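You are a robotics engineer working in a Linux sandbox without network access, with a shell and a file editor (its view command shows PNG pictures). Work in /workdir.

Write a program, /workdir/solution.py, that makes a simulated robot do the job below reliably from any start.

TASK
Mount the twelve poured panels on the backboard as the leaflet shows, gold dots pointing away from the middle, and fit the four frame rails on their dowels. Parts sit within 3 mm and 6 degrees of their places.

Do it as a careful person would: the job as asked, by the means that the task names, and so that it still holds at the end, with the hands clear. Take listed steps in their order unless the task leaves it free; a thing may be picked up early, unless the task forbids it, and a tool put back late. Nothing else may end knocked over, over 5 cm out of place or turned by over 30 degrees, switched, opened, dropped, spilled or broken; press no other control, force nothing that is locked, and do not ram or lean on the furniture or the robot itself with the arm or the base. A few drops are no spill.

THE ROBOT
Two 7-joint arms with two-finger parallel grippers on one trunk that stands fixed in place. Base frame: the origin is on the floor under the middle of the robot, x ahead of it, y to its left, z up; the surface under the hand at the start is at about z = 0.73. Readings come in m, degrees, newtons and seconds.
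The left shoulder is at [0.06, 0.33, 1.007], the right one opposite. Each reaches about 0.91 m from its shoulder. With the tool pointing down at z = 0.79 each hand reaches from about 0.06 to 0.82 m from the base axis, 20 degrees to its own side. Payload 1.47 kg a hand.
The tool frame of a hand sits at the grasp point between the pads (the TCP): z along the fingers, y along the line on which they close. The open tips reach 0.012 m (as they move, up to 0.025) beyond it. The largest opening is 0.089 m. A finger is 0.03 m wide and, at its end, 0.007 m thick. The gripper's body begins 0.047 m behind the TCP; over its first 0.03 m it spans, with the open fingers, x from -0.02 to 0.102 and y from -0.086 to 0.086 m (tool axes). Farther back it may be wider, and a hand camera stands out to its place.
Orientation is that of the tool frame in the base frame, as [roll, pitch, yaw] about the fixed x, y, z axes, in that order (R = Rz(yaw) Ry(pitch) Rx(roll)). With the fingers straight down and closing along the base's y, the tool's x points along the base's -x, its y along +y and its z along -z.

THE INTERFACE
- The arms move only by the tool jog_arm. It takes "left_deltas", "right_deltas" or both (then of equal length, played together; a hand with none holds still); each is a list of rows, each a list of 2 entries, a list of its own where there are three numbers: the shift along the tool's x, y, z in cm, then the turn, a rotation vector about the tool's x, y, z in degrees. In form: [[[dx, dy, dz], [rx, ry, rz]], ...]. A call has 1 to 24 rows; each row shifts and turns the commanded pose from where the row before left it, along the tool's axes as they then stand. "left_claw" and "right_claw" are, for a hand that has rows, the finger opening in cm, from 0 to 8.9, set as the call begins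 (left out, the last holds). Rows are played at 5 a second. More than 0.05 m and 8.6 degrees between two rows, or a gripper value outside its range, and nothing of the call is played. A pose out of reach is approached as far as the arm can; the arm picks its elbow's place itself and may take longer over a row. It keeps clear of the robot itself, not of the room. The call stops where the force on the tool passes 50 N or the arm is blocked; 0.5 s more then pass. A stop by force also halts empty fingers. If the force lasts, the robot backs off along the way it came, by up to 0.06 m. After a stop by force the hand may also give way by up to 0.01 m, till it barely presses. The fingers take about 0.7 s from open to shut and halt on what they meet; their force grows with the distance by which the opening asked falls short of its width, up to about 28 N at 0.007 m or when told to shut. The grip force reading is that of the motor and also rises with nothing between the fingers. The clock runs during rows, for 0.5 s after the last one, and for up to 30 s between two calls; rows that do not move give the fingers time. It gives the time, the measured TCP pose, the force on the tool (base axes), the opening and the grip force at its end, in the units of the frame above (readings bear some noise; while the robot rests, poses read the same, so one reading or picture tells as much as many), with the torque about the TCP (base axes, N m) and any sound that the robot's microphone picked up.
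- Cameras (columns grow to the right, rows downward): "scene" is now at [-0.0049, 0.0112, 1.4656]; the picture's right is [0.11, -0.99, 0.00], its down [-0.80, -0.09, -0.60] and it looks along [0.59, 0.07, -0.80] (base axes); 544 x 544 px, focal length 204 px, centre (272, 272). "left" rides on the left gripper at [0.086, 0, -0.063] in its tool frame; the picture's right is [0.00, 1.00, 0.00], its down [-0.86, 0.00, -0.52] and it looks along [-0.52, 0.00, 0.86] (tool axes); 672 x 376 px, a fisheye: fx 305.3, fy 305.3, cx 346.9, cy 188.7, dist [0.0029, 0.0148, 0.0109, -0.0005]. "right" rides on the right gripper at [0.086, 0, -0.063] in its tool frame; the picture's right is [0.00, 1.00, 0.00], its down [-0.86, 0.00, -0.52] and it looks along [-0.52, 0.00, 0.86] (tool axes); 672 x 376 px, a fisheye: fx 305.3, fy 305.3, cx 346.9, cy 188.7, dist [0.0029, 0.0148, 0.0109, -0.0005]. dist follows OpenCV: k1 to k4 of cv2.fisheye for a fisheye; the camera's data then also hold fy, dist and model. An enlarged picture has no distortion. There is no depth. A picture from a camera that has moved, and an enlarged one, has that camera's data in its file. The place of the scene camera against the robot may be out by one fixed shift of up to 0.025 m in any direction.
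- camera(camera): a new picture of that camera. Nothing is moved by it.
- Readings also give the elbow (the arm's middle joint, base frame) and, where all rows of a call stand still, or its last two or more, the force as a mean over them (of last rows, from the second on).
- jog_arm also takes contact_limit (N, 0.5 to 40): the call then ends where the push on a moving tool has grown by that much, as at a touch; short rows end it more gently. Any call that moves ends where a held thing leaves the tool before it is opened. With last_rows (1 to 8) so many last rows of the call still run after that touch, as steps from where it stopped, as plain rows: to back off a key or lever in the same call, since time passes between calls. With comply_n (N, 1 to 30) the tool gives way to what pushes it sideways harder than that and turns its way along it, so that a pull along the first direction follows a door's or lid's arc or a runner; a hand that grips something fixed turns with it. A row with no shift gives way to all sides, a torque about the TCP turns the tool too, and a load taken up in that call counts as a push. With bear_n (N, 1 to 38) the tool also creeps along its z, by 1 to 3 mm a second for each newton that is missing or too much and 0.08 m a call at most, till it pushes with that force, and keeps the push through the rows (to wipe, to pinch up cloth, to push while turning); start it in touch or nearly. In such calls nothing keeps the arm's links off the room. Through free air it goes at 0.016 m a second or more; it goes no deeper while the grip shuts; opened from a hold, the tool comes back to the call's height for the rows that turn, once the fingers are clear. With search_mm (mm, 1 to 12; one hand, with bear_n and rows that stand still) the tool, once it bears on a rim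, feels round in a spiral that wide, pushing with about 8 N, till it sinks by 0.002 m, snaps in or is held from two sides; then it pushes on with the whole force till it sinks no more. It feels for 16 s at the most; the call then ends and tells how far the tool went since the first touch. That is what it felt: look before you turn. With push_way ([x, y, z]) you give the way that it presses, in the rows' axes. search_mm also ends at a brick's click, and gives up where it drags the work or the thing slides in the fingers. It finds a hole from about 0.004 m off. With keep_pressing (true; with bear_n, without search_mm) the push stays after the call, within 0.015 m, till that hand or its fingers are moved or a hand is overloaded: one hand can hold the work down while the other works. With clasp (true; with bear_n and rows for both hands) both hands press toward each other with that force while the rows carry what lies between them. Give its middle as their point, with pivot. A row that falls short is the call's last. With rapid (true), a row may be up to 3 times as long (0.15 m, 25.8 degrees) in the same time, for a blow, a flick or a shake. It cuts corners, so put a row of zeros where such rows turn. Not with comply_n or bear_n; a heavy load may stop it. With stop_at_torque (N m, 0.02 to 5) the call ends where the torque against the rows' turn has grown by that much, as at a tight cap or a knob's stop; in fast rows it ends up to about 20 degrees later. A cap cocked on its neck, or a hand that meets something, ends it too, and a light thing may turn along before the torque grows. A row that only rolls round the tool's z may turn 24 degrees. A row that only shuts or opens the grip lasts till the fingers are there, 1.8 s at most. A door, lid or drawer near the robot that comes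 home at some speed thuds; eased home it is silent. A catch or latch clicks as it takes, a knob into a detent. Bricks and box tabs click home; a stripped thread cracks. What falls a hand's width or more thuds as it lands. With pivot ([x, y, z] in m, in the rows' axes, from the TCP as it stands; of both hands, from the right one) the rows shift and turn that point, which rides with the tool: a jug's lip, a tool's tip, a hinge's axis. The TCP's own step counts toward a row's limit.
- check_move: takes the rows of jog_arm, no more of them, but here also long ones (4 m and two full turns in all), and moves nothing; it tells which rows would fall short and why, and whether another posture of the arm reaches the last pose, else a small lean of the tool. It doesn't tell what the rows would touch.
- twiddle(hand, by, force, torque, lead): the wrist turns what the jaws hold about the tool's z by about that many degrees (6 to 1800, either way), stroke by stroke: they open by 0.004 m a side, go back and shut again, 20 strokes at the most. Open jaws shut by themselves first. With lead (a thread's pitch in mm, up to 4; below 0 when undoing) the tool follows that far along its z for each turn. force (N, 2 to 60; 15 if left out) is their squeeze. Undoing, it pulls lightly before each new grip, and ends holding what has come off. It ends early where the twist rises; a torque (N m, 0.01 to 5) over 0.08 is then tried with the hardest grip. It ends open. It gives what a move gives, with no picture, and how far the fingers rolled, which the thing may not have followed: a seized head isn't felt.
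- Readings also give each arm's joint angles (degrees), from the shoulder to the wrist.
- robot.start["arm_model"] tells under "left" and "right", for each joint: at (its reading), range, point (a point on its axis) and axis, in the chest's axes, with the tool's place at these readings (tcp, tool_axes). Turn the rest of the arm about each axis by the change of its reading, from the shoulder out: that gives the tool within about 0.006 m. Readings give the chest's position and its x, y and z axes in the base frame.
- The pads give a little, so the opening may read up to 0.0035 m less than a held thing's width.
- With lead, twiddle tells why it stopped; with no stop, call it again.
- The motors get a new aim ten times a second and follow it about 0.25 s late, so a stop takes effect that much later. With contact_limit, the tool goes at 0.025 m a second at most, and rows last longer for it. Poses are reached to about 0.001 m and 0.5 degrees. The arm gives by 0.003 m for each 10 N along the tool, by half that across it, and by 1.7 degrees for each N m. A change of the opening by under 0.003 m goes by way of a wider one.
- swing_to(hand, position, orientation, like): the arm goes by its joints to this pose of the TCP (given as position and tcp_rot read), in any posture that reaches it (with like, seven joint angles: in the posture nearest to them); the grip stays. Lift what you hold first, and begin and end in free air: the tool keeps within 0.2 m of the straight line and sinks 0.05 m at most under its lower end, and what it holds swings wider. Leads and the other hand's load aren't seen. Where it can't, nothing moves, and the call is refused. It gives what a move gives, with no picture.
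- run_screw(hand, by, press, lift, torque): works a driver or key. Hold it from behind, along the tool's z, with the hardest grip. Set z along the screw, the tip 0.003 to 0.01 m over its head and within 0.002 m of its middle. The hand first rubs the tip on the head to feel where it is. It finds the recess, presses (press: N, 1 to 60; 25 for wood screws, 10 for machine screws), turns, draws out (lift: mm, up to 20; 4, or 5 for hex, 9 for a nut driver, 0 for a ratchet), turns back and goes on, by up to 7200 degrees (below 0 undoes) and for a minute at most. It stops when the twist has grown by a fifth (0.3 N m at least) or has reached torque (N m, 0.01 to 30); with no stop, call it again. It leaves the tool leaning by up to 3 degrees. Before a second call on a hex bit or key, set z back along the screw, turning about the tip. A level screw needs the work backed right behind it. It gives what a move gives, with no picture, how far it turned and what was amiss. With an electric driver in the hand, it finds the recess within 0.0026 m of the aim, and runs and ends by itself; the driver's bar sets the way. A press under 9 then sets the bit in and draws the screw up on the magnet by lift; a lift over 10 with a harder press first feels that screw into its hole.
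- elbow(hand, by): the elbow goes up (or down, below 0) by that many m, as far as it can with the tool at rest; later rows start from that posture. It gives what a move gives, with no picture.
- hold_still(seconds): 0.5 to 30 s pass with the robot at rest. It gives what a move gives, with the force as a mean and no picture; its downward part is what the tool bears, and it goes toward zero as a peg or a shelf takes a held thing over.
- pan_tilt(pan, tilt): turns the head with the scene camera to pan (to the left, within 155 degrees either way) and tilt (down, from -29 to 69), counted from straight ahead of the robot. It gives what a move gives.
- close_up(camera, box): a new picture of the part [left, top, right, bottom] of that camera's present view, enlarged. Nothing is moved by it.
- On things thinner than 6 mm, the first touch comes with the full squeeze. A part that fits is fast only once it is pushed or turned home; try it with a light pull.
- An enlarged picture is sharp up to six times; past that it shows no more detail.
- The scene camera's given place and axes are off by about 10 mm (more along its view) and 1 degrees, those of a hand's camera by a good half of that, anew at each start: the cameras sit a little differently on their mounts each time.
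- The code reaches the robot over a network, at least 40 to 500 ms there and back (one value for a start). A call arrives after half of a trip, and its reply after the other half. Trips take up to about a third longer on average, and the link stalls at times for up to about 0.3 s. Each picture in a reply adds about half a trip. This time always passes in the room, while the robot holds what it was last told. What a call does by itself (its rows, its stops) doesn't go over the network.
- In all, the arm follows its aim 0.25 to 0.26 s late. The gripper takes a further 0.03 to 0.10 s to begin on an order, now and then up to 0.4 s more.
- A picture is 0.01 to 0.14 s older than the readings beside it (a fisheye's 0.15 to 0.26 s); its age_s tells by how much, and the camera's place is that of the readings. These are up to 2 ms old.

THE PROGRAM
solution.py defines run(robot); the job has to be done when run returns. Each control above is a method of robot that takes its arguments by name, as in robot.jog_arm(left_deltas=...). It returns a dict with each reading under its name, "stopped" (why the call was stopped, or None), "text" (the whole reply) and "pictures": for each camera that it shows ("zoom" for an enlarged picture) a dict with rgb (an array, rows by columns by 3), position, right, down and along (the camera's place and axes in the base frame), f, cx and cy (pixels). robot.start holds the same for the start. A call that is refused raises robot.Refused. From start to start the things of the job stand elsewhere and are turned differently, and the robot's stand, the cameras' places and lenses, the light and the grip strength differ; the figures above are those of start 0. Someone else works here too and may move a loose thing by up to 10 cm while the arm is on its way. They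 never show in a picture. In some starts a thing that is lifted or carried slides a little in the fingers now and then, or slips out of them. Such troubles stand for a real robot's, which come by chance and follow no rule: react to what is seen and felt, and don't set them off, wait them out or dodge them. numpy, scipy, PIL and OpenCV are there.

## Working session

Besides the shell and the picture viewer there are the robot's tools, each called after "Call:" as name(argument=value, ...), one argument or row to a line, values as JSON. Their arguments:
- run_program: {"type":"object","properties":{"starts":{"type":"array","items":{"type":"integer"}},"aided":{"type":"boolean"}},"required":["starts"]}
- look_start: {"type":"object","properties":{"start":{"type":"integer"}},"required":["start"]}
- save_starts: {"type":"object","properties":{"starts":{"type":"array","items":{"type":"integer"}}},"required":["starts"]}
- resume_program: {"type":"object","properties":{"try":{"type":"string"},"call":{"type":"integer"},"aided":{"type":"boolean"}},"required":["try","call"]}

Start 0 reads:
clock: 0.0
left_position: [0.3738, 0.1167, 1.0776]
left_tcp_rot: [180.0, 0.0, -180.0]
left_force: [0.4, -0.5, -0.3]
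left_moment: [0.0, -0.02, 0.01]
left_width: 0.0887
left_grip_force: 0.0
left_joint angles: [60.8, -21.0, -21.7, 118.0, -7.7, 81.7, -138.5]
left_elbow: [0.0472, 0.3899, 1.2961]
right_position: [0.4033, -0.2269, 1.0613]
right_tcp_rot: [180.0, 0.0, 179.9]
right_force: [-0.6, 0.4, 0.0]
right_moment: [0.02, -0.03, 0.03]
right_width: 0.0886
right_grip_force: 0.1
right_joint angles: [65.5, -31.4, -37.3, 123.6, -18.6, 82.7, -145.1]
right_elbow: [0.0394, -0.4512, 1.2823]
chest position: [-0.0001, 0.0002, 1.0069]
chest axes: [[1.0, -0.0004, 0.0], [0.0004, 1.0, 0.0], [0.0, 0.0, 1.0]]
head pan, tilt: [6.6, 53.3]
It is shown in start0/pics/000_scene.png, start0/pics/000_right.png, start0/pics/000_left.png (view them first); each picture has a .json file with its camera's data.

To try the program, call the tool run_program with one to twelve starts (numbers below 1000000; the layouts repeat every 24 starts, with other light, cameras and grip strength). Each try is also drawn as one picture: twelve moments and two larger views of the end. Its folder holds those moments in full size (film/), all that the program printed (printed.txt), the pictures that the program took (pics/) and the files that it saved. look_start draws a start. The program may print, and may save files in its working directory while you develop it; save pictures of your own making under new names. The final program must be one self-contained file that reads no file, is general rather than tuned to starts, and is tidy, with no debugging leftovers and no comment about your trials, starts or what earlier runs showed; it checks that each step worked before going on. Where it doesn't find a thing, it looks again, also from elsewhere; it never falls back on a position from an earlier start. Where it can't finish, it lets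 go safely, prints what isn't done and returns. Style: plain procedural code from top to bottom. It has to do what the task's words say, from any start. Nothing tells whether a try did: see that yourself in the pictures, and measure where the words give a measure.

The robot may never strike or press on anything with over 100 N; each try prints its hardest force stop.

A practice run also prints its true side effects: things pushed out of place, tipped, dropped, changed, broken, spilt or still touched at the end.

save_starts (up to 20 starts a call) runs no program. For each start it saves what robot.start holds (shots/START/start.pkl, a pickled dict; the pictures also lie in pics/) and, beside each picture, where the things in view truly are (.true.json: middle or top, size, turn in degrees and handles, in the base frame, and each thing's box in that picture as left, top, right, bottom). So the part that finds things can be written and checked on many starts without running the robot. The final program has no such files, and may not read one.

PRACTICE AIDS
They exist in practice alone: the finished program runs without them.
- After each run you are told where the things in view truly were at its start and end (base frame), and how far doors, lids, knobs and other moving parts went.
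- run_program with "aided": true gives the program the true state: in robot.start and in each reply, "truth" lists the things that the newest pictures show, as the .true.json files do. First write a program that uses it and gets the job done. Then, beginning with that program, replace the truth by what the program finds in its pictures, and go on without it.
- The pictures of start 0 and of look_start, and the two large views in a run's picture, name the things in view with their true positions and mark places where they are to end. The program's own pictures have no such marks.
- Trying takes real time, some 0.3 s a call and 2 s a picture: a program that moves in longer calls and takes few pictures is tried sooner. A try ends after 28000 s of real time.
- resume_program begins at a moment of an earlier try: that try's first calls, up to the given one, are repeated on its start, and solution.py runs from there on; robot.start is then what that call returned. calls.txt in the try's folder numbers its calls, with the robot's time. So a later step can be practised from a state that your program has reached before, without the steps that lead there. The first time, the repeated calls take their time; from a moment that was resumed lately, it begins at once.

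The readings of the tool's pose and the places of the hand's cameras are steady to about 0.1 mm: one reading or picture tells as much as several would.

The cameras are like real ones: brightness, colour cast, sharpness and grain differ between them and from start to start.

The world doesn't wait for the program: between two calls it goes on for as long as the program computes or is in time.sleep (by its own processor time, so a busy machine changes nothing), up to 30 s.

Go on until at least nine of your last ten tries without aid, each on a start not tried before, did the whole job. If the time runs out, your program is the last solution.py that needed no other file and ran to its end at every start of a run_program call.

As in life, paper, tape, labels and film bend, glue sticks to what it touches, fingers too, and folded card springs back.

```bash
cd /workdir; ls -laR . | head -50; cat start0/pics/*.json; nproc; free -g; python3 -c "import cv2, numpy, scipy; print(cv2.__version__, numpy.__version__, scipy.__version__)"
```

```text
.:
total 16
drwxr-xr-x  4 agent agent 4096 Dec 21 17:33 .
drwxr-xr-x 22 root  root  4096 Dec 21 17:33 ..
drwxr-xr-x  2 agent agent 4096 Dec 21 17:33 pics
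drwxr-xr-x  3 agent agent 4096 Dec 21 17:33 start0

./pics:
total 8
drwxr-xr-x 2 agent agent 4096 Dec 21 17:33 .
drwxr-xr-x 4 agent agent 4096 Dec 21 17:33 ..

./start0:
total 12
drwxr-xr-x 3 agent agent 4096 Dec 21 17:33 .
drwxr-xr-x 4 agent agent 4096 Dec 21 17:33 ..
drwxr-xr-x 2 agent agent 4096 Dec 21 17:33 pics

./start0/pics:
total 1124
drwxr-xr-x 2 agent agent   4096 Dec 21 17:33 .
drwxr-xr-x 3 agent agent   4096 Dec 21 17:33 ..
-rw-r--r-- 1 agent agent    273 Jan  1  1970 000_left.json
-rw-r--r-- 1 agent agent 360882 Jan  1  1970 000_left.png
-rw-r--r-- 1 agent agent    273 Jan  1  1970 000_right.json
-rw-r--r-- 1 agent agent 354584 Jan  1  1970 000_right.png
-rw-r--r-- 1 agent agent    198 Jan  1  1970 000_scene.json
-rw-r--r-- 1 agent agent 406800 Jan  1  1970 000_scene.png
{"position": [0.2864, 0.1168, 1.1411], "right": [0.0011, 1.0, -0.0012], "down": [0.8562, -0.0003, 0.5166], "along": [0.5166, -0.0016, -0.8562], "f": 305.3, "cx": 346.9, "cy": 188.7, "fy": 305.3, "dist": [0.0029, 0.0148, 0.0109, -0.0005], "model": "fisheye", "age_s": 0.207}{"position": [0.3173, -0.2264, 1.1252], "right": [0.0016, 1.0, -0.002], "down": [0.8556, -0.0003, 0.5177], "along": [0.5177, -0.0025, -0.8556], "f": 305.3, "cx": 346.9, "cy": 188.7, "fy": 305.3, "dist": [0.0029, 0.0148, 0.0109, -0.0005], "model": "fisheye", "age_s": 0.228}{"position": [-0.0049, 0.0112, 1.4656], "right": [0.1146, -0.9934, 0.0], "down": [-0.7969, -0.0919, -0.5971], "along": [0.5932, 0.0684, -0.8021], "f": 204.5, "cx": 272.0, "cy": 272.0, "age_s": 0.05}2
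               total        used        free      shared  buff/cache   available
Mem:               3           0           3           0           0           3
Swap:              0           0           0
4.12.0 2.3.5 1.16.1
```

View /workdir/start0/pics/000_scene.png

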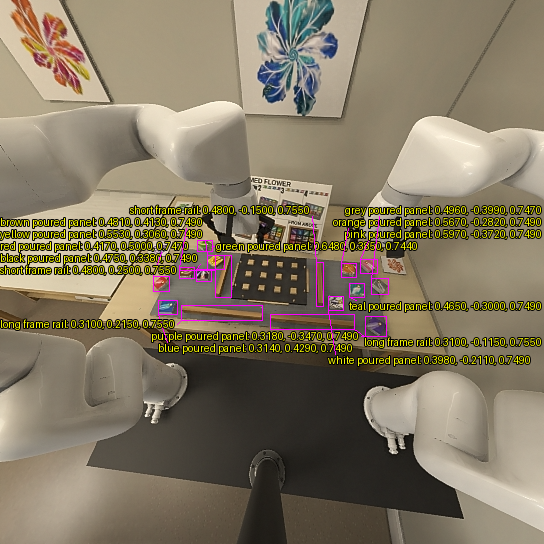

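View /workdir/start0/pics/000_right.png

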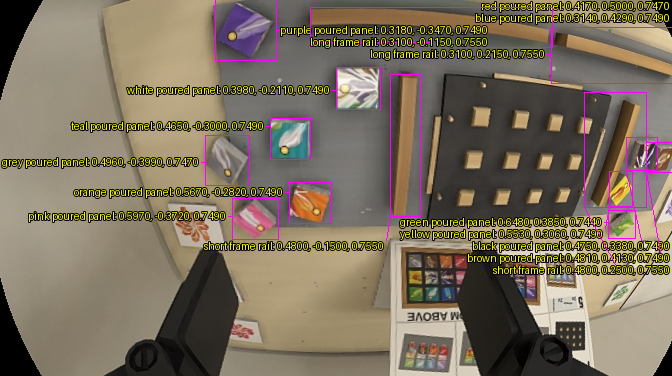

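View /workdir/start0/pics/000_left.png

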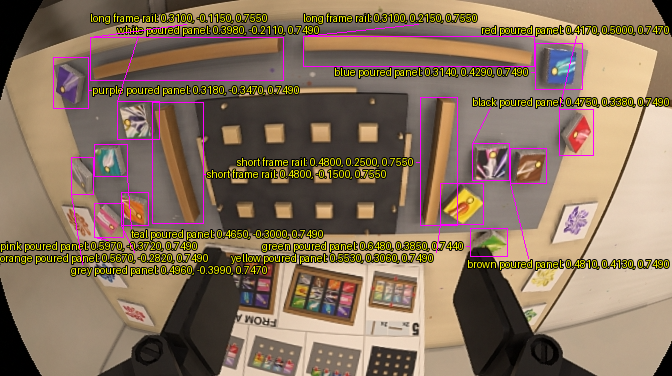

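Call:
save_starts(
  starts=[0,1,2,3,4,5,6,7,8,9,10,11],
)

```text
shots/0: start.pkl, pics/000_scene.true.json, pics/000_right.true.json, pics/000_left.true.json
shots/1: start.pkl, pics/000_scene.true.json, pics/000_right.true.json, pics/000_left.true.json
shots/2: start.pkl, pics/000_scene.true.json, pics/000_right.true.json, pics/000_left.true.json
shots/3: start.pkl, pics/000_scene.true.json, pics/000_right.true.json, pics/000_left.true.json
shots/4: start.pkl, pics/000_scene.true.json, pics/000_right.true.json, pics/000_left.true.json
shots/5: start.pkl, pics/000_scene.true.json, pics/000_right.true.json, pics/000_left.true.json
shots/6: start.pkl, pics/000_scene.true.json, pics/000_right.true.json, pics/000_left.true.json
shots/7: start.pkl, pics/000_scene.true.json, pics/000_right.true.json, pics/000_left.true.json
shots/8: start.pkl, pics/000_scene.true.json, pics/000_right.true.json, pics/000_left.true.json
shots/9: start.pkl, pics/000_scene.true.json, pics/000_right.true.json, pics/000_left.true.json
shots/10: start.pkl, pics/000_scene.true.json, pics/000_right.true.json, pics/000_left.true.json
shots/11: start.pkl, pics/000_scene.true.json, pics/000_right.true.json, pics/000_left.true.json
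```

Call:
look_start(
  start=1,
)

```text
clock: 0.0
left_position: [0.4435, 0.1326, 1.0638]
left_tcp_rot: [-180.0, 0.0, -180.0]
left_force: [0.0, 0.2, 1.1]
left_moment: [0.03, -0.03, 0.04]
left_width: 0.0889
left_grip_force: 0.0
left_joint angles: [56.5, -10.6, -26.5, 111.1, -4.8, 78.5, -148.7]
left_elbow: [0.0752, 0.3505, 1.3046]
right_position: [0.4089, -0.2169, 1.0558]
right_tcp_rot: [-180.0, 0.0, -180.0]
right_force: [0.4, -0.4, -0.3]
right_moment: [0.01, 0.01, 0.0]
right_width: 0.0888
right_grip_force: 0.0
right_joint angles: [47.3, -24.3, -23.8, 123.7, -9.7, 78.9, -152.7]
right_elbow: [0.0235, -0.3999, 1.2943]
chest position: [-0.0, 0.0001, 1.0071]
chest axes: [[1.0, -0.0004, 0.0], [0.0004, 1.0, 0.0], [0.0, 0.0, 1.0]]
head pan, tilt: [2.0, 43.3]
pictures: runs/002_start1/pics/000_scene.png, runs/002_start1/pics/000_right.png, runs/002_start1/pics/000_left.png
```

```bash
cd /workdir; cat shots/0/pics/000_scene.true.json; echo; python3 -c "
import pickle
d=pickle.load(open('shots/0/start.pkl','rb'))
for k,v in d.items():
    if k=='pictures':
        for c,p in v.items(): print(c,{a:(b.shape if hasattr(b,'shape') else b) for a,b in p.items()})
    else: print(repr(k),v)
"
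```

```text
{"time_s": 0.0, "things": [{"name": "purple poured panel", "centre": [0.318, -0.347, 0.749], "size": [0.05, 0.05, 0.016], "yaw": 146.0, "tilt": 0, "foot_top_z": [0.741, 0.757], "box": [365, 316, 386, 336]}, {"name": "blue poured panel", "centre": [0.314, 0.429, 0.749], "size": [0.05, 0.05, 0.016], "yaw": -174.0, "tilt": 0, "foot_top_z": [0.741, 0.757], "box": [158, 300, 177, 314]}, {"name": "teal poured panel", "centre": [0.465, -0.3, 0.749], "size": [0.05, 0.05, 0.016], "yaw": -94.0, "tilt": 0, "foot_top_z": [0.741, 0.757], "box": [349, 283, 364, 297]}, {"name": "green poured panel", "centre": [0.648, 0.385, 0.744], "size": [0.05, 0.05, 0.016], "yaw": -126.0, "tilt": 10, "foot_top_z": [0.73, 0.758], "box": [197, 240, 212, 251]}, {"name": "pink poured panel", "centre": [0.597, -0.372, 0.749], "size": [0.05, 0.05, 0.016], "yaw": -142.0, "tilt": 0, "foot_top_z": [0.741, 0.757], "box": [360, 259, 377, 273]}, {"name": "black poured panel", "centre": [0.475, 0.338, 0.749], "size": [0.05, 0.05, 0.016], "yaw": 7.0, "tilt": 0, "foot_top_z": [0.741, 0.757], "box": [196, 269, 211, 281]}, {"name": "white poured panel", "centre": [0.398, -0.211, 0.749], "size": [0.05, 0.05, 0.016], "yaw": -90.0, "tilt": 0, "foot_top_z": [0.741, 0.757], "box": [328, 296, 343, 310]}, {"name": "yellow poured panel", "centre": [0.553, 0.306, 0.749], "size": [0.05, 0.05, 0.016], "yaw": 146.0, "tilt": 0, "foot_top_z": [0.741, 0.757], "box": [207, 255, 224, 269]}, {"name": "red poured panel", "centre": [0.417, 0.5, 0.747], "size": [0.05, 0.05, 0.016], "yaw": 52.0, "tilt": 15, "foot_top_z": [0.73, 0.763], "box": [153, 276, 169, 291]}, {"name": "orange poured panel", "centre": [0.567, -0.282, 0.749], "size": [0.05, 0.05, 0.016], "yaw": 161.0, "tilt": 0, "foot_top_z": [0.741, 0.757], "box": [341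, 263, 356, 277]}, {"name": "brown poured panel", "centre": [0.481, 0.413, 0.749], "size": [0.05, 0.05, 0.016], "yaw": -175.0, "tilt": 0, "foot_top_z": [0.741, 0.757], "box": [179, 267, 194, 278]}, {"name": "grey poured panel", "centre": [0.496, -0.399, 0.747], "size": [0.05, 0.05, 0.016], "yaw": 52.0, "tilt": 15, "foot_top_z": [0.73, 0.764], "box": [371, 278, 388, 294]}, {"name": "long frame rail", "centre": [0.31, 0.215, 0.755], "size": [0.298, 0.018, 0.028], "yaw": -90.0, "tilt": 0, "foot_top_z": [0.741, 0.769], "box": [181, 305, 262, 320]}, {"name": "long frame rail", "centre": [0.31, -0.115, 0.755], "size": [0.298, 0.018, 0.028], "yaw": -90.0, "tilt": 0, "foot_top_z": [0.741, 0.769], "box": [270, 314, 354, 329]}, {"name": "short frame rail", "centre": [0.48, 0.25, 0.755], "size": [0.197, 0.018, 0.028], "yaw": 0.0, "tilt": 0, "foot_top_z": [0.741, 0.769], "box": [215, 255, 231, 297]}, {"name": "short frame rail", "centre": [0.48, -0.15, 0.755], "size": [0.197, 0.018, 0.028], "yaw": 0.0, "tilt": 0, "foot_top_z": [0.741, 0.769], "box": [316, 262, 323, 306]}]}
'stopped' None
'text' clock: 0.0
left_position: [0.3738, 0.1167, 1.0776]
left_tcp_rot: [180.0, 0.0, -180.0]
left_force: [0.4, -0.5, -0.3]
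left_moment: [0.0, -0.02, 0.01]
left_width: 0.0887
left_grip_force: 0.0
left_joint angles: [60.8, -21.0, -21.7, 118.0, -7.7, 81.7, -138.5]
left_elbow: [0.0472, 0.3899, 1.2961]
right_position: [0.4033, -0.2269, 1.0613]
right_tcp_rot: [180.0, 0.0, 179.9]
right_force: [-0.6, 0.4, 0.0]
right_moment: [0.02, -0.03, 0.03]
right_width: 0.0886
right_grip_force: 0.1
right_joint angles: [65.5, -31.4, -37.3, 123.6, -18.6, 82.7, -145.1]
right_elbow: [0.0394, -0.4512, 1.2823]
chest position: [-0.0001, 0.0002, 1.0069]
chest axes: [[1.0, -0.0004, 0.0], [0.0004, 1.0, 0.0], [0.0, 0.0, 1.0]]
head pan, tilt: [6.6, 53.3]
'clock' 0.0
'left_position' [0.3738, 0.1167, 1.0776]
'left_tcp_rot' [180.0, 0.0, -180.0]
'left_force' [0.4, -0.5, -0.3]
'left_moment' [0.0, -0.02, 0.01]
'left_width' 0.0887
'left_grip_force' 0.0
'left_joint angles' [60.8, -21.0, -21.7, 118.0, -7.7, 81.7, -138.5]
'left_elbow' [0.0472, 0.3899, 1.2961]
'right_position' [0.4033, -0.2269, 1.0613]
'right_tcp_rot' [180.0, 0.0, 179.9]
'right_force' [-0.6, 0.4, 0.0]
'right_moment' [0.02, -0.03, 0.03]
'right_width' 0.0886
'right_grip_force' 0.1
'right_joint angles' [65.5, -31.4, -37.3, 123.6, -18.6, 82.7, -145.1]
'right_elbow' [0.0394, -0.4512, 1.2823]
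'chest position' [-0.0001, 0.0002, 1.0069]
'chest axes' [[1.0, -0.0004, 0.0], [0.0004, 1.0, 0.0], [0.0, 0.0, 1.0]]
'head pan, tilt' [6.6, 53.3]
scene {'position': (3,), 'right': (3,), 'down': (3,), 'along': (3,), 'f': 204.5, 'cx': 272.0, 'cy': 272.0, 'age_s': 0.05, 'rgb': (544, 544, 3)}
right {'position': (3,), 'right': (3,), 'down': (3,), 'along': (3,), 'f': 305.3, 'cx': 346.9, 'cy': 188.7, 'fy': 305.3, 'dist': (4,), 'model': 'fisheye', 'age_s': 0.228, 'rgb': (376, 672, 3)}
left {'position': (3,), 'right': (3,), 'down': (3,), 'along': (3,), 'f': 305.3, 'cx': 346.9, 'cy': 188.7, 'fy': 305.3, 'dist': (4,), 'model': 'fisheye', 'age_s': 0.207, 'rgb': (376, 672, 3)}
'arm_model' {'left': {'at': [60.77, -21.01, -21.7, 118.04, -7.7, 81.69, -138.51], 'range': [[-175.0, 175.0], [-116.0, 118.0], [-175.0, 175.0], [-3.0, 181.0], [-175.0, 175.0], [-95.0, 178.0], [-175.0, 175.0]], 'point': [[0.06, 0.33, 0.0], [0.06, 0.33, 0.0], [0.0087, 0.4217, 0.2735], [0.0479, 0.3914, 0.291], [0.3168, 0.1672, 0.3174], [0.3168, 0.1672, 0.3174], [0.3737, 0.1169, 0.2204]], 'axis': [[0.0, 0.0, -1.0], [0.8726, 0.4884, 0.0], [0.1751, -0.3129, -0.9335], [0.6423, 0.7549, -0.1326], [-0.741, 0.6558, 0.1447], [0.6628, 0.7488, 0.0], [0.0001, 0.0, 1.0]], 'slides': [False, False, False, False, False, False, False], 'tcp': [0.3737, 0.1169, 0.0706], 'tool_axes': [[-1.0, 0.0004, 0.0001], [0.0004, 1.0, 0.0], [-0.0001, 0.0, -1.0]]}, 'right': {'at': [65.49, -31.38, -37.3, 123.59, -18.6, 82.67, -145.06], 'range': [[-175.0, 175.0], [-116.0, 118.0], [-175.0, 175.0], [-3.0, 181.0], [-175.0, 175.0], [-95.0, 178.0], [-175.0, 175.0]], 'point': [[0.06, -0.33, 0.0], [0.06, -0.33, 0.0], [-0.0033, -0.4688, 0.2501], [0.0404, -0.4496, 0.2719], [0.3408, -0.2701, 0.3012], [0.3408, -0.2701, 0.3012], [0.4032, -0.2267, 0.2042]], 'axis':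 [[0.0, 0.0, 1.0], [-0.9099, 0.4148, 0.0], [-0.216, -0.4738, 0.8537], [-0.5092, 0.8007, 0.3155], [0.8135, 0.5675, -0.1272], [-0.5722, 0.8201, -0.0008], [0.0008, -0.0005, -1.0]], 'slides': [False, False, False, False, False, False, False], 'tcp': [0.4034, -0.2267, 0.0544], 'tool_axes': [[-1.0, 0.0006, -0.0008], [0.0006, 1.0, -0.0005], [0.0008, -0.0005, -1.0]]}}
```

View /workdir/runs/002_start1/pics/000_scene.png

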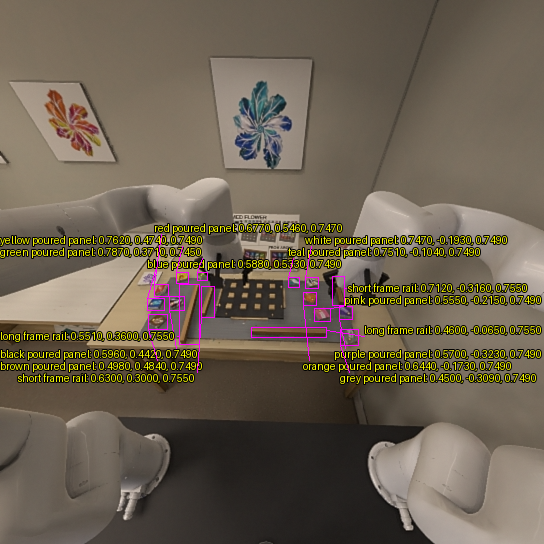

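View /workdir/shots/1/pics/000_left.png

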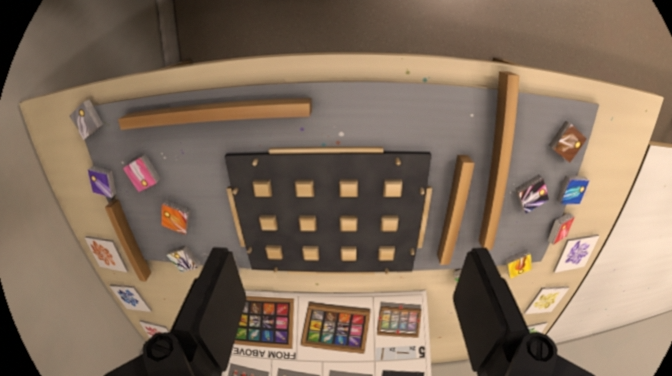

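Call:
save_starts(
  starts=[12,13,14,15,16,17,18,19,20,21,22,23],
)

```text
shots/12: start.pkl, pics/000_scene.true.json, pics/000_right.true.json, pics/000_left.true.json
shots/13: start.pkl, pics/000_scene.true.json, pics/000_right.true.json, pics/000_left.true.json
shots/14: start.pkl, pics/000_scene.true.json, pics/000_right.true.json, pics/000_left.true.json
shots/15: start.pkl, pics/000_scene.true.json, pics/000_right.true.json, pics/000_left.true.json
shots/16: start.pkl, pics/000_scene.true.json, pics/000_right.true.json, pics/000_left.true.json
shots/17: start.pkl, pics/000_scene.true.json, pics/000_right.true.json, pics/000_left.true.json
shots/18: start.pkl, pics/000_scene.true.json, pics/000_right.true.json, pics/000_left.true.json
shots/19: start.pkl, pics/000_scene.true.json, pics/000_right.true.json, pics/000_left.true.json
shots/20: start.pkl, pics/000_scene.true.json, pics/000_right.true.json, pics/000_left.true.json
shots/21: start.pkl, pics/000_scene.true.json, pics/000_right.true.json, pics/000_left.true.json
shots/22: start.pkl, pics/000_scene.true.json, pics/000_right.true.json, pics/000_left.true.json
shots/23: start.pkl, pics/000_scene.true.json, pics/000_right.true.json, pics/000_left.true.json
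```

```bash
cd /workdir; cat > summ.py <<'E'
import json,pickle,glob
for s in range(24):
    th={}
    d=pickle.load(open(f'shots/{s}/start.pkl','rb'))
    print('==',s,d['left_position'],d['right_position'],d['head pan, tilt'],d['chest position'])
    for c in ['scene','left','right']:
        for t in json.load(open(f'shots/{s}/pics/000_{c}.true.json'))['things']:
            th[(t['name'],tuple(t['centre']))]=t
    print('; '.join(f"{t['name'].split()[0]} {t['centre'][0]:.2f},{t['centre'][1]:.2f},{t['centre'][2]:.3f} y{t['yaw']:.0f}"+(f" T{t['tilt']}" if t['tilt'] else '') for t in th.values()), len(th))
E
python3 summ.py
```

```text
== 0 [0.3738, 0.1167, 1.0776] [0.4033, -0.2269, 1.0613] [6.6, 53.3] [-0.0001, 0.0002, 1.0069]
purple 0.32,-0.35,0.749 y146; blue 0.31,0.43,0.749 y-174; teal 0.47,-0.30,0.749 y-94; green 0.65,0.39,0.744 y-126 T10; pink 0.60,-0.37,0.749 y-142; black 0.47,0.34,0.749 y7; white 0.40,-0.21,0.749 y-90; yellow 0.55,0.31,0.749 y146; red 0.42,0.50,0.747 y52 T15; orange 0.57,-0.28,0.749 y161; brown 0.48,0.41,0.749 y-175; grey 0.50,-0.40,0.747 y52 T15; long 0.31,0.21,0.755 y-90; long 0.31,-0.12,0.755 y-90; short 0.48,0.25,0.755 y0; short 0.48,-0.15,0.755 y0 16
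== 1 [0.4435, 0.1326, 1.0638] [0.4089, -0.2169, 1.0558] [2.0, 43.3] [-0.0, 0.0001, 1.0071]
purple 0.57,-0.32,0.749 y77; blue 0.59,0.53,0.749 y-1; teal 0.75,-0.10,0.749 y4; green 0.79,0.37,0.745 y131 T13; pink 0.56,-0.21,0.749 y-160; black 0.60,0.44,0.749 y-56; white 0.75,-0.19,0.749 y-160; yellow 0.76,0.47,0.749 y26; red 0.68,0.55,0.747 y4 T21; orange 0.64,-0.17,0.749 y-23; brown 0.50,0.48,0.749 y153; grey 0.45,-0.31,0.749 y-158; long 0.55,0.36,0.755 y6; long 0.46,-0.07,0.755 y-90; short 0.63,0.30,0.755 y0; short 0.71,-0.32,0.755 y-2 16
== 2 [0.4329, 0.1637, 1.0206] [0.4239, -0.1852, 1.0265] [2.9, 58.6] [0.0001, 0.0, 1.0071]
purple 0.45,-0.30,0.749 y-161; blue 0.61,0.31,0.749 y167; teal 0.53,-0.29,0.749 y-122; green 0.43,0.46,0.749 y-151; pink 0.54,-0.40,0.748 y36 T17; black 0.37,0.38,0.749 y-27; white 0.62,-0.36,0.748 y-160 T19; yellow 0.58,0.46,0.749 y-55; red 0.53,0.30,0.749 y-79; orange 0.57,-0.16,0.749 y-112; brown 0.32,0.46,0.749 y96; grey 0.41,-0.39,0.748 y164 T20; long 0.31,0.21,0.755 y-90; long 0.31,-0.12,0.755 y-90; short 0.48,0.25,0.755 y0; short 0.36,-0.23,0.755 y92 16
== 3 [0.4409, 0.1406, 1.0362] [0.4263, -0.2854, 1.0022] [5.3, 55.3] [-0.0001, 0.0001, 1.0071]
purple 0.55,-0.38,0.749 y-77; blue 0.60,0.32,0.749 y2; teal 0.38,-0.38,0.749 y-101; green 0.70,0.35,0.744 y143 T10; pink 0.63,-0.22,0.749 y146; black 0.34,0.43,0.749 y-24; white 0.65,-0.38,0.749 y11; yellow 0.59,0.44,0.749 y-84; red 0.41,0.40,0.749 y-90; orange 0.70,-0.30,0.744 y31 T10; brown 0.46,0.50,0.747 y-166 T17; grey 0.51,-0.30,0.749 y-14; long 0.36,0.21,0.755 y-90; long 0.36,-0.12,0.755 y-90; short 0.53,0.25,0.755 y0; short 0.48,-0.17,0.755 y-6 16
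== 4 [0.3996, 0.2334, 1.0753] [0.4339, -0.1604, 1.0617] [11.1, 57.8] [0.0001, 0.0002, 1.0071]
purple 0.74,-0.12,0.744 y1 T15; blue 0.39,0.51,0.749 y-165; teal 0.55,-0.12,0.749 y-84; green 0.48,0.52,0.749 y168; pink 0.64,-0.28,0.749 y83; black 0.56,0.42,0.749 y21; white 0.73,-0.20,0.746 y75 T16; yellow 0.69,0.54,0.749 y156; red 0.58,0.57,0.749 y17; orange 0.48,-0.23,0.749 y-88; brown 0.66,0.43,0.749 y-53; grey 0.48,-0.12,0.749 y-177; long 0.36,0.24,0.744 y92; long 0.39,-0.14,0.755 y96; short 0.45,0.19,0.755 y-88; short 0.58,-0.05,0.755 y0 16
== 5 [0.3907, 0.0272, 1.088] [0.5566, -0.348, 0.9903] [-1.9, 46.2] [0.0, 0.0001, 1.007]
purple 0.61,-0.34,0.749 y96; blue 0.73,0.28,0.749 y123; teal 0.78,-0.35,0.746 y-8 T16; green 0.65,0.27,0.749 y-138; pink 0.59,-0.20,0.749 y-90; black 0.55,0.42,0.749 y-68; white 0.71,-0.42,0.749 y-19; yellow 0.73,0.41,0.749 y19; red 0.56,0.26,0.749 y-17; orange 0.72,-0.26,0.749 y77; brown 0.46,0.36,0.749 y100; grey 0.53,-0.22,0.749 y-94; long 0.47,0.08,0.755 y-80; long 0.45,-0.25,0.755 y-100; short 0.67,0.20,0.755 y0; short 0.52,-0.43,0.755 y-175 16
== 6 [0.4462, 0.1228, 1.0193] [0.3773, -0.2677, 1.0742] [1.1, 49.4] [-0.0001, 0.0001, 1.0069]
purple 0.60,-0.35,0.749 y98; blue 0.73,0.42,0.749 y161; teal 0.81,-0.40,0.749 y-33; green 0.66,0.45,0.747 y-102 T19; pink 0.69,-0.37,0.749 y-17; black 0.65,0.35,0.749 y-173; white 0.85,-0.27,0.744 y-30 T10; yellow 0.57,0.31,0.749 y-45; red 0.72,0.28,0.749 y-8; orange 0.68,-0.45,0.747 y172 T19; brown 0.56,0.41,0.749 y120; grey 0.58,-0.43,0.749 y162; long 0.51,0.17,0.755 y-90; long 0.51,-0.17,0.755 y-90; short 0.85,0.32,0.751 y-61 T8; short 0.68,-0.20,0.755 y0 16
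== 7 [0.4189, 0.1966, 1.038] [0.4643, -0.1917, 0.9847] [14.8, 56.7] [0.0001, -0.0001, 1.0069]
purple 0.40,-0.26,0.749 y112; blue 0.66,0.35,0.749 y-90; teal 0.73,-0.19,0.747 y-125 T15; green 0.50,0.60,0.746 y74 T16; pink 0.46,-0.14,0.749 y89; black 0.58,0.57,0.749 y-6; white 0.57,-0.28,0.749 y-37; yellow 0.47,0.41,0.749 y134; red 0.61,0.44,0.749 y48; orange 0.55,-0.13,0.749 y-101; brown 0.45,0.52,0.749 y95; grey 0.69,-0.28,0.749 y-65; long 0.41,0.32,0.755 y-90; long 0.36,0.04,0.744 y95; short 0.71,0.48,0.755 y90; short 0.55,-0.05,0.755 y172 16
== 8 [0.3794, 0.097, 1.0805] [0.5646, -0.3352, 1.0135] [4.3, 55.1] [0.0, 0.0, 1.0069]
purple 0.58,-0.31,0.749 y-75; blue 0.83,0.27,0.746 y18 T14; teal 0.71,-0.45,0.747 y123 T15; green 0.70,0.45,0.747 y98 T19; pink 0.58,-0.23,0.749 y-107; black 0.75,0.32,0.749 y113; white 0.76,-0.36,0.749 y-161; yellow 0.84,0.35,0.744 y88 T14; red 0.67,0.27,0.749 y-94; orange 0.76,-0.23,0.749 y-175; brown 0.60,0.43,0.749 y161; grey 0.48,-0.36,0.749 y-9; long 0.51,0.17,0.755 y-90; long 0.51,-0.17,0.755 y-90; short 0.68,0.20,0.755 y0; short 0.82,-0.26,0.755 y-88 16
== 9 [0.4418, 0.1377, 0.9868] [0.4308, -0.1693, 1.0384] [3.5, 51.5] [-0.0001, 0.0001, 1.0071]
purple 0.73,-0.23,0.747 y-36 T15; blue 0.49,0.36,0.749 y85; teal 0.48,-0.39,0.749 y133; green 0.56,0.44,0.749 y-66; pink 0.46,-0.26,0.749 y-12; black 0.39,0.42,0.749 y-171; white 0.54,-0.22,0.749 y-63; yellow 0.75,0.31,0.738 y95; red 0.67,0.50,0.747 y-157 T16; orange 0.61,-0.22,0.749 y86; brown 0.47,0.47,0.749 y-107; grey 0.57,-0.39,0.749 y-56; long 0.41,0.21,0.755 y-90; long 0.41,-0.12,0.755 y-90; short 0.61,0.24,0.755 y175; short 0.58,-0.15,0.755 y0 16
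== 10 [0.4547, 0.0852, 1.0295] [0.5669, -0.342, 1.005] [1.8, 44.7] [-0.0001, 0.0, 1.007]
purple 0.76,-0.40,0.749 y79; blue 0.68,0.43,0.749 y102; teal 0.68,-0.35,0.749 y-147; green 0.47,0.37,0.749 y59; pink 0.54,-0.27,0.749 y139; black 0.63,0.29,0.749 y-77; white 0.63,-0.43,0.749 y-59; yellow 0.51,0.45,0.746 y-87 T20; red 0.73,0.26,0.749 y-156; orange 0.75,-0.26,0.749 y-76; brown 0.78,0.35,0.747 y59 T16; grey 0.52,-0.43,0.749 y100; long 0.46,0.17,0.755 y-90; long 0.46,-0.17,0.755 y-90; short 0.63,0.20,0.755 y0; short 0.63,-0.20,0.755 y0 16
== 11 [0.4115, 0.2118, 1.0573] [0.4901, -0.2459, 0.9835] [8.7, 46.1] [0.0001, 0.0002, 1.0069]
purple 0.73,-0.34,0.749 y96; blue 0.66,0.53,0.749 y87; teal 0.50,-0.31,0.749 y98; green 0.57,0.53,0.749 y172; pink 0.61,-0.35,0.748 y50 T16; black 0.53,0.36,0.749 y-87; white 0.79,-0.21,0.745 y145 T11; yellow 0.64,0.45,0.749 y108; red 0.77,0.35,0.749 y73; orange 0.65,-0.17,0.749 y166; brown 0.78,0.47,0.747 y-36 T16; grey 0.63,-0.24,0.749 y14; long 0.42,0.28,0.744 y92; long 0.45,-0.08,0.755 y91; short 0.63,0.30,0.755 y0; short 0.59,-0.09,0.755 y-174 16
== 12 [0.4219, 0.1905, 1.0633] [0.419, -0.1968, 1.0451] [7.6, 48.2] [-0.0, 0.0001, 1.0069]
purple 0.66,-0.22,0.749 y-21; blue 0.76,0.53,0.749 y72; teal 0.84,-0.20,0.745 y128 T12; green 0.51,0.51,0.749 y-84; pink 0.83,-0.12,0.747 y87 T22; black 0.59,0.45,0.749 y-37; white 0.79,-0.32,0.749 y-50; yellow 0.70,0.42,0.749 y8; red 0.78,0.37,0.749 y-148; orange 0.60,-0.33,0.749 y174; brown 0.65,0.53,0.749 y177; grey 0.58,-0.17,0.749 y-177; long 0.51,0.27,0.755 y-90; long 0.48,-0.19,0.755 y-98; short 0.68,0.30,0.755 y0; short 0.68,-0.10,0.755 y0 16
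== 13 [0.429, 0.1739, 1.0741] [0.3975, -0.2372, 1.0437] [0.7, 60.3] [-0.0, -0.0001, 1.007]
purple 0.71,-0.36,0.749 y-117; blue 0.78,0.23,0.748 y101 T20; teal 0.57,-0.29,0.749 y-54; green 0.56,0.43,0.749 y50; pink 0.60,-0.42,0.749 y94; black 0.57,0.26,0.749 y-149; white 0.78,-0.27,0.747 y153 T16; yellow 0.70,0.39,0.749 y92; red 0.68,0.27,0.749 y140; orange 0.70,-0.27,0.749 y-88; brown 0.47,0.40,0.749 y-154; grey 0.52,-0.43,0.749 y75; long 0.45,0.20,0.755 y-97; long 0.46,-0.17,0.755 y-90; short 0.63,0.20,0.755 y0; short 0.62,-0.19,0.755 y-171 16
== 14 [0.4184, 0.1976, 1.0839] [0.4227, -0.1881, 1.0474] [8.6, 51.7] [0.0001, -0.0001, 1.0069]
purple 0.80,-0.16,0.738 y3; blue 0.79,0.39,0.745 y113 T12; teal 0.49,-0.32,0.749 y62; green 0.76,0.52,0.749 y-81; pink 0.53,-0.25,0.749 y-177; black 0.54,0.30,0.749 y-158; white 0.70,-0.25,0.749 y-88; yellow 0.67,0.35,0.749 y169; red 0.77,0.29,0.749 y91; orange 0.69,-0.13,0.749 y123; brown 0.57,0.44,0.749 y152; grey 0.56,-0.16,0.749 y132; long 0.46,0.27,0.755 y-90; long 0.41,-0.07,0.744 y92; short 0.56,0.54,0.755 y14; short 0.68,-0.32,0.755 y-167 16
== 15 [0.4099, 0.2151, 1.0775] [0.431, -0.2369, 1.0125] [0.3, 49.5] [-0.0001, -0.0, 1.007]
purple 0.69,-0.24,0.744 y-19 T12; blue 0.69,0.31,0.745 y134 T12; teal 0.51,-0.36,0.749 y41; green 0.35,0.45,0.749 y93; pink 0.66,-0.15,0.749 y67; black 0.43,0.32,0.749 y-87; white 0.42,-0.25,0.749 y59; yellow 0.66,0.45,0.749 y82; red 0.55,0.40,0.749 y95; orange 0.56,-0.21,0.749 y-25; brown 0.47,0.44,0.749 y141; grey 0.50,-0.29,0.749 y-95; long 0.36,0.21,0.755 y-90; long 0.36,-0.33,0.755 y-91; short 0.48,0.26,0.755 y-177; short 0.37,-0.05,0.755 y-99 16
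== 16 [0.4165, 0.2012, 1.0273] [0.4243, -0.184, 1.0467] [9.5, 50.4] [-0.0001, 0.0, 1.0069]
purple 0.65,-0.17,0.744 y124 T10; blue 0.51,0.53,0.749 y-66; teal 0.54,-0.35,0.746 y162 T16; green 0.38,0.55,0.747 y32 T15; pink 0.38,-0.32,0.749 y-34; black 0.37,0.41,0.749 y-91; white 0.29,-0.29,0.749 y49; yellow 0.52,0.44,0.749 y1; red 0.47,0.36,0.749 y-94; orange 0.46,-0.17,0.749 y19; brown 0.63,0.44,0.747 y29 T16; grey 0.56,-0.24,0.749 y29; long 0.31,0.27,0.755 y-90; long 0.31,-0.07,0.755 y-90; short 0.48,0.30,0.755 y0; short 0.54,-0.09,0.755 y175 16
== 17 [0.4001, 0.2328, 1.0463] [0.4228, -0.1877, 1.0178] [5.4, 45.9] [-0.0001, 0.0003, 1.007]
purple 0.58,-0.26,0.749 y176; blue 0.80,0.41,0.744 y-33 T11; teal 0.63,-0.35,0.747 y17 T18; green 0.75,0.53,0.749 y154; pink 0.52,-0.33,0.749 y-143; black 0.53,0.36,0.749 y-87; white 0.70,-0.28,0.749 y-97; yellow 0.62,0.51,0.749 y126; red 0.65,0.35,0.749 y5; orange 0.75,-0.16,0.749 y-103; brown 0.53,0.49,0.749 y-156; grey 0.55,-0.17,0.749 y3; long 0.41,0.35,0.739 y89 T90; long 0.46,-0.07,0.755 y-90; short 0.63,0.27,0.755 y-179; short 0.63,-0.10,0.755 y0 16
== 18 [0.367, 0.1364, 1.083] [0.4015, -0.2303, 1.0399] [5.4, 57.5] [-0.0, -0.0002, 1.007]
purple 0.47,-0.21,0.749 y-94; blue 0.40,0.50,0.747 y35 T15; teal 0.60,-0.20,0.749 y-17; green 0.49,0.48,0.749 y-102; pink 0.37,-0.21,0.749 y-146; black 0.42,0.37,0.749 y-4; white 0.60,-0.36,0.749 y-150; yellow 0.50,0.38,0.749 y54; red 0.53,0.30,0.749 y174; orange 0.49,-0.40,0.746 y84 T19; brown 0.62,0.46,0.749 y2; grey 0.41,-0.39,0.749 y162; long 0.29,0.28,0.755 y86; long 0.30,-0.15,0.755 y89; short 0.48,0.25,0.755 y0; short 0.48,-0.15,0.755 y0 16
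== 19 [0.424, 0.1857, 1.0245] [0.4245, -0.1841, 1.031] [5.3, 55.0] [-0.0, 0.0001, 1.0071]
purple 0.54,-0.20,0.749 y-112; blue 0.65,0.38,0.744 y-73 T11; teal 0.37,-0.20,0.749 y138; green 0.44,0.45,0.749 y103; pink 0.30,-0.29,0.749 y141; black 0.38,0.36,0.749 y-87; white 0.62,-0.19,0.748 y-139 T18; yellow 0.63,0.48,0.747 y158 T18; red 0.51,0.39,0.749 y-95; orange 0.56,-0.33,0.749 y143; brown 0.55,0.50,0.749 y-169; grey 0.42,-0.32,0.749 y-17; long 0.31,0.27,0.755 y-90; long 0.31,-0.07,0.755 y-90; short 0.48,0.30,0.755 y0; short 0.47,-0.10,0.755 y-175 16
== 20 [0.3787, 0.0996, 1.0737] [0.4573, -0.2285, 1.0018] [2.2, 51.5] [-0.0001, -0.0002, 1.0068]
purple 0.57,-0.15,0.749 y161; blue 0.66,0.48,0.749 y-178; teal 0.48,-0.39,0.749 y-8; green 0.58,0.43,0.749 y-160; pink 0.48,-0.30,0.749 y-177; black 0.58,0.32,0.749 y-142; white 0.61,-0.29,0.749 y-110; yellow 0.70,0.40,0.749 y102; red 0.40,0.44,0.749 y-116; orange 0.73,-0.21,0.746 y35 T14; brown 0.48,0.47,0.749 y81; grey 0.49,-0.17,0.749 y54; long 0.41,0.21,0.755 y-90; long 0.40,-0.23,0.755 y-84; short 0.58,0.25,0.755 y0; short 0.65,-0.42,0.739 y2 T90 16
== 21 [0.4105, 0.2138, 1.058] [0.4247, -0.1836, 1.0068] [13.4, 53.9] [-0.0001, 0.0001, 1.0068]
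purple 0.51,-0.28,0.749 y99; blue 0.47,0.57,0.749 y-175; teal 0.65,-0.20,0.749 y101; green 0.73,0.42,0.747 y-15 T19; pink 0.69,-0.28,0.749 y83; black 0.59,0.60,0.747 y-103 T17; white 0.40,-0.26,0.749 y33; yellow 0.69,0.54,0.749 y39; red 0.58,0.41,0.749 y-177; orange 0.61,-0.11,0.749 y-5; brown 0.39,0.54,0.749 y138; grey 0.48,-0.12,0.749 y-177; long 0.41,0.32,0.755 y-90; long 0.41,-0.01,0.755 y-90; short 0.58,0.35,0.755 y0; short 0.58,-0.05,0.755 y0 16
== 22 [0.3744, 0.115, 1.0782] [0.385, -0.2569, 1.0881] [5.8, 52.5] [0.0001, 0.0, 1.007]
purple 0.58,-0.20,0.749 y-177; blue 0.61,0.25,0.749 y100; teal 0.62,-0.33,0.749 y-156; green 0.53,0.33,0.749 y85; pink 0.78,-0.32,0.746 y90 T21; black 0.44,0.45,0.749 y-118; white 0.54,-0.31,0.749 y94; yellow 0.72,0.48,0.749 y-141; red 0.59,0.48,0.749 y96; orange 0.70,-0.31,0.749 y9; brown 0.74,0.28,0.749 y-177; grey 0.45,-0.31,0.749 y33; long 0.46,0.21,0.755 y-90; long 0.46,-0.12,0.755 y-90; short 0.81,0.42,0.739 y83 T90; short 0.63,-0.15,0.755 y0 16
== 23 [0.4426, 0.1362, 1.0407] [0.3943, -0.2424, 1.0657] [-4.2, 40.9] [0.0, 0.0002, 1.007]
purple 0.61,-0.27,0.749 y-94; blue 0.77,0.34,0.748 y174 T23; teal 0.74,-0.25,0.749 y-95; green 0.70,0.30,0.749 y72; pink 0.62,-0.34,0.749 y-92; black 0.48,0.36,0.749 y-109; white 0.67,-0.42,0.749 y102; yellow 0.78,0.40,0.746 y83 T17; red 0.57,0.26,0.749 y-2; orange 0.75,-0.34,0.749 y63; brown 0.69,0.44,0.749 y32; grey 0.53,-0.27,0.749 y-177; long 0.46,0.17,0.755 y-90; long 0.44,-0.19,0.755 y85; short 0.63,0.20,0.755 y0; short 0.58,-0.19,0.755 y-9 16
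```

```bash
cd /workdir; cat > mont.py <<'E'
import sys,cv2,numpy as np
def mont(files,cols,out,scale=1.0):
    ims=[cv2.imread(f) for f in files]
    h=max(i.shape[0] for i in ims); w=max(i.shape[1] for i in ims)
    rows=(len(ims)+cols-1)//cols
    M=np.zeros((rows*h,cols*w,3),np.uint8)
    for k,i in enumerate(ims):
        M[(k//cols)*h:(k//cols)*h+i.shape[0],(k%cols)*w:(k%cols)*w+i.shape[1]]=i
    if scale!=1: M=cv2.resize(M,None,fx=scale,fy=scale,interpolation=cv2.INTER_AREA if scale<1 else cv2.INTER_CUBIC)
    cv2.imwrite(out,M)
if __name__=='__main__':
    mont(sys.argv[4:],int(sys.argv[1]),sys.argv[3],float(sys.argv[2]))
E
mkdir -p v; python3 mont.py 2 1 v/m.png shots/{4,6,15,17,20,22}/pics/000_left.png
```

```text
(no output)
```

View /workdir/v/m.png

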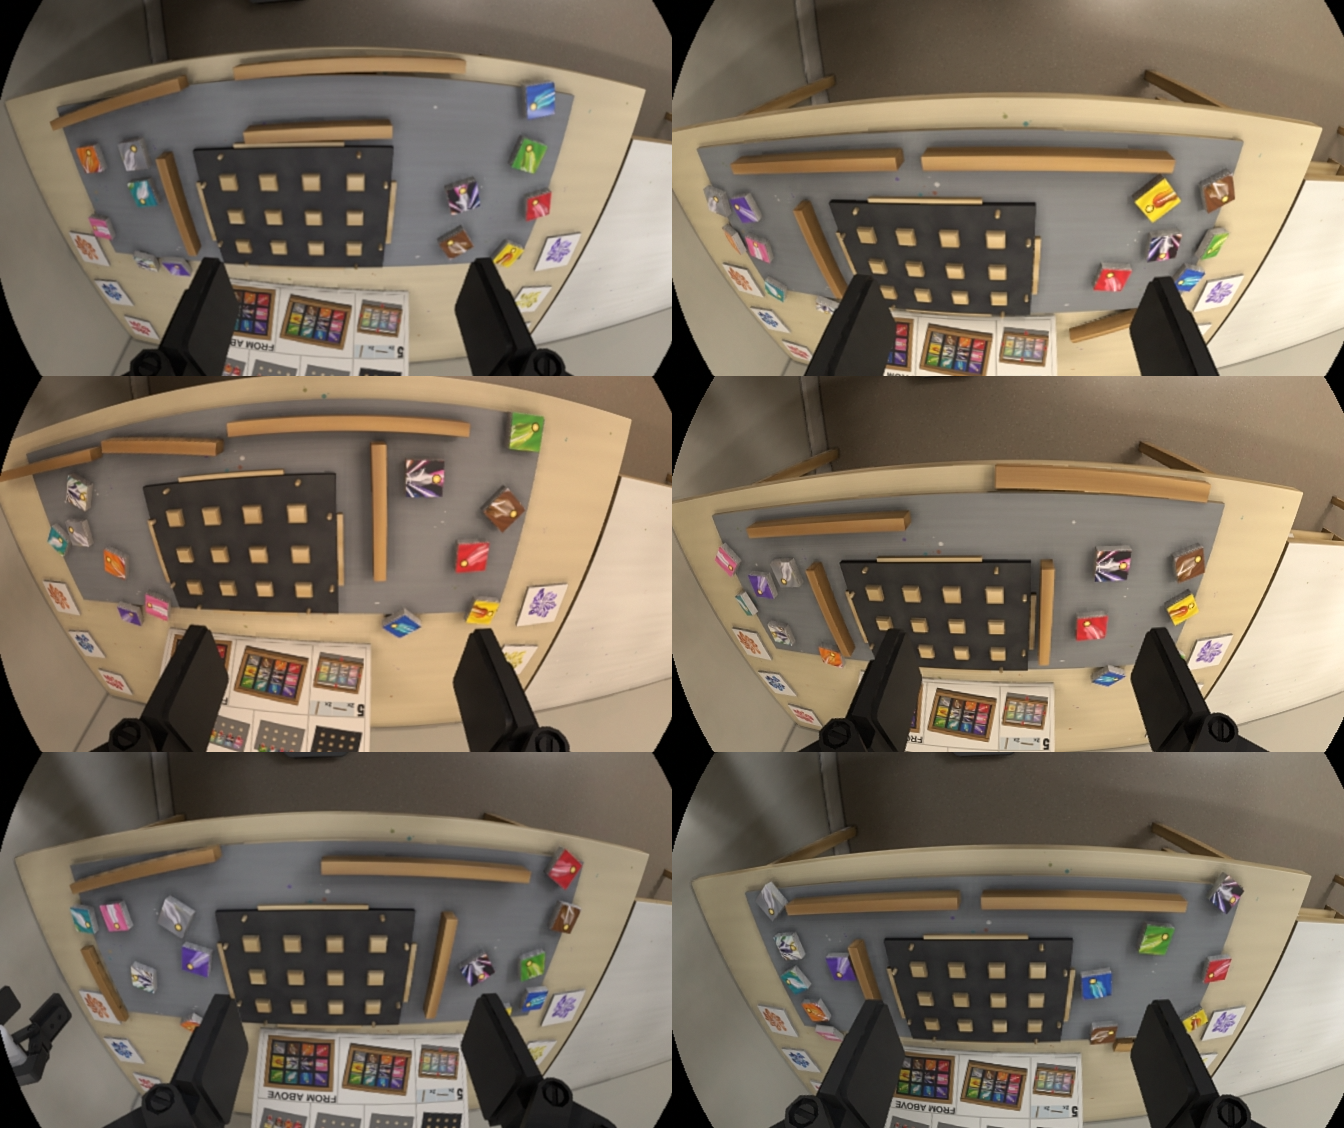

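```bash
cd /workdir; cat > lib0.py <<'E'
import numpy as np, cv2, pickle
from scipy.spatial.transform import Rotation as Rot

def pose(r, hand):
    return np.array(r[hand+'_position'],float), Rot.from_euler('xyz', r[hand+'_tcp_rot'], degrees=True).as_matrix()

def down(yaw, pitch=0.0):
    "yaw=0: tool x along -x base"
    return Rot.from_euler('z',yaw,degrees=True).as_matrix() @ np.diag([-1.,1,-1]) @ Rot.from_euler('y',pitch,degrees=True).as_matrix()

def rows_to(p0,R0,p1,R1,step=0.045,turn=8.0):
    rv=Rot.from_matrix(R0.T@R1).as_rotvec(degrees=True)
    n=int(max(1,np.ceil(np.linalg.norm(p1-p0)/step),np.ceil(np.linalg.norm(rv)/turn)))
    rows=[];R=R0
    dR=Rot.from_rotvec(rv/n,degrees=True).as_matrix()
    for i in range(n):
        rows.append([(R.T@(p1-p0)/n*100).tolist(),(rv/n).tolist()])
        R=R@dR
    return rows

class Arm:
    def __init__(s,robot):
        s.robot=robot; s.r=robot.start
    def go(s,hand,p,R=None,claw=None,step=0.045,**kw):
        p0,R0=pose(s.r,hand)
        if R is None: R=R0
        rows=rows_to(p0,R0,np.array(p,float),R,step)
        while rows:
            a={hand+'_deltas':rows[:24]}; rows=rows[24:]
            if claw is not None: a[hand+'_claw']=claw
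            s.r=s.robot.jog_arm(**a,**kw)
            if s.r['stopped']: print('STOP',s.r['stopped']); break
        p1,R1=pose(s.r,hand)
        print(hand,'t',s.r['clock'],'err mm',np.round((p1-p)*1000,1),'deg',np.round(Rot.from_matrix(R1@R.T).as_rotvec(degrees=True),2),'F',s.r[hand+'_force'],'w',s.r[hand+'_width'],list(s.r.get('pictures',{}).keys()))
        return s.r
E
cat > ex1.py <<'E'
def run(robot):
    A=Arm(robot)
    print(robot.start.keys())
    r=A.go('left',[0.42,0.35,1.0],down(0))
    print(r['text'])
    r=A.go('right',[0.42,-0.35,1.0],down(0))
    r=robot.camera(camera='scene'); print(r['text'])
    r=robot.close_up(camera='scene',box=[230,170,340,260]); print(r['text'])
    print({k:(v.shape if hasattr(v,'shape') and v.size>4 else v) for k,v in r['pictures']['zoom'].items()})
    r=robot.close_up(camera='scene',box=[225,235,325,320])
    A.go('left',[0.55,0.05,0.98],down(0,-30))
    r=robot.camera(camera='left')
    r=robot.close_up(camera='left',box=[150,0,550,376]); print(r['text'])
    print({k:(v.shape if hasattr(v,'shape') and v.size>4 else v) for k,v in r['pictures']['zoom'].items()})
    A.go('left',[0.55,0.05,0.98],down(0,30))
    r=robot.camera(camera='left')
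    r=robot.close_up(camera='left',box=[150,0,550,376])
    A.go('left',[0.46,0.05,0.87],down(0,0))
    r=robot.camera(camera='left')
    r=robot.close_up(camera='left',box=[200,0,500,250])
    A.go('left',[0.5,0.36,0.85],down(0,0))
    r=robot.camera(camera='left')
    r=robot.close_up(camera='left',box=[200,0,500,250])
E
cat lib0.py ex1.py > solution.py
```

```text
(no output)
```

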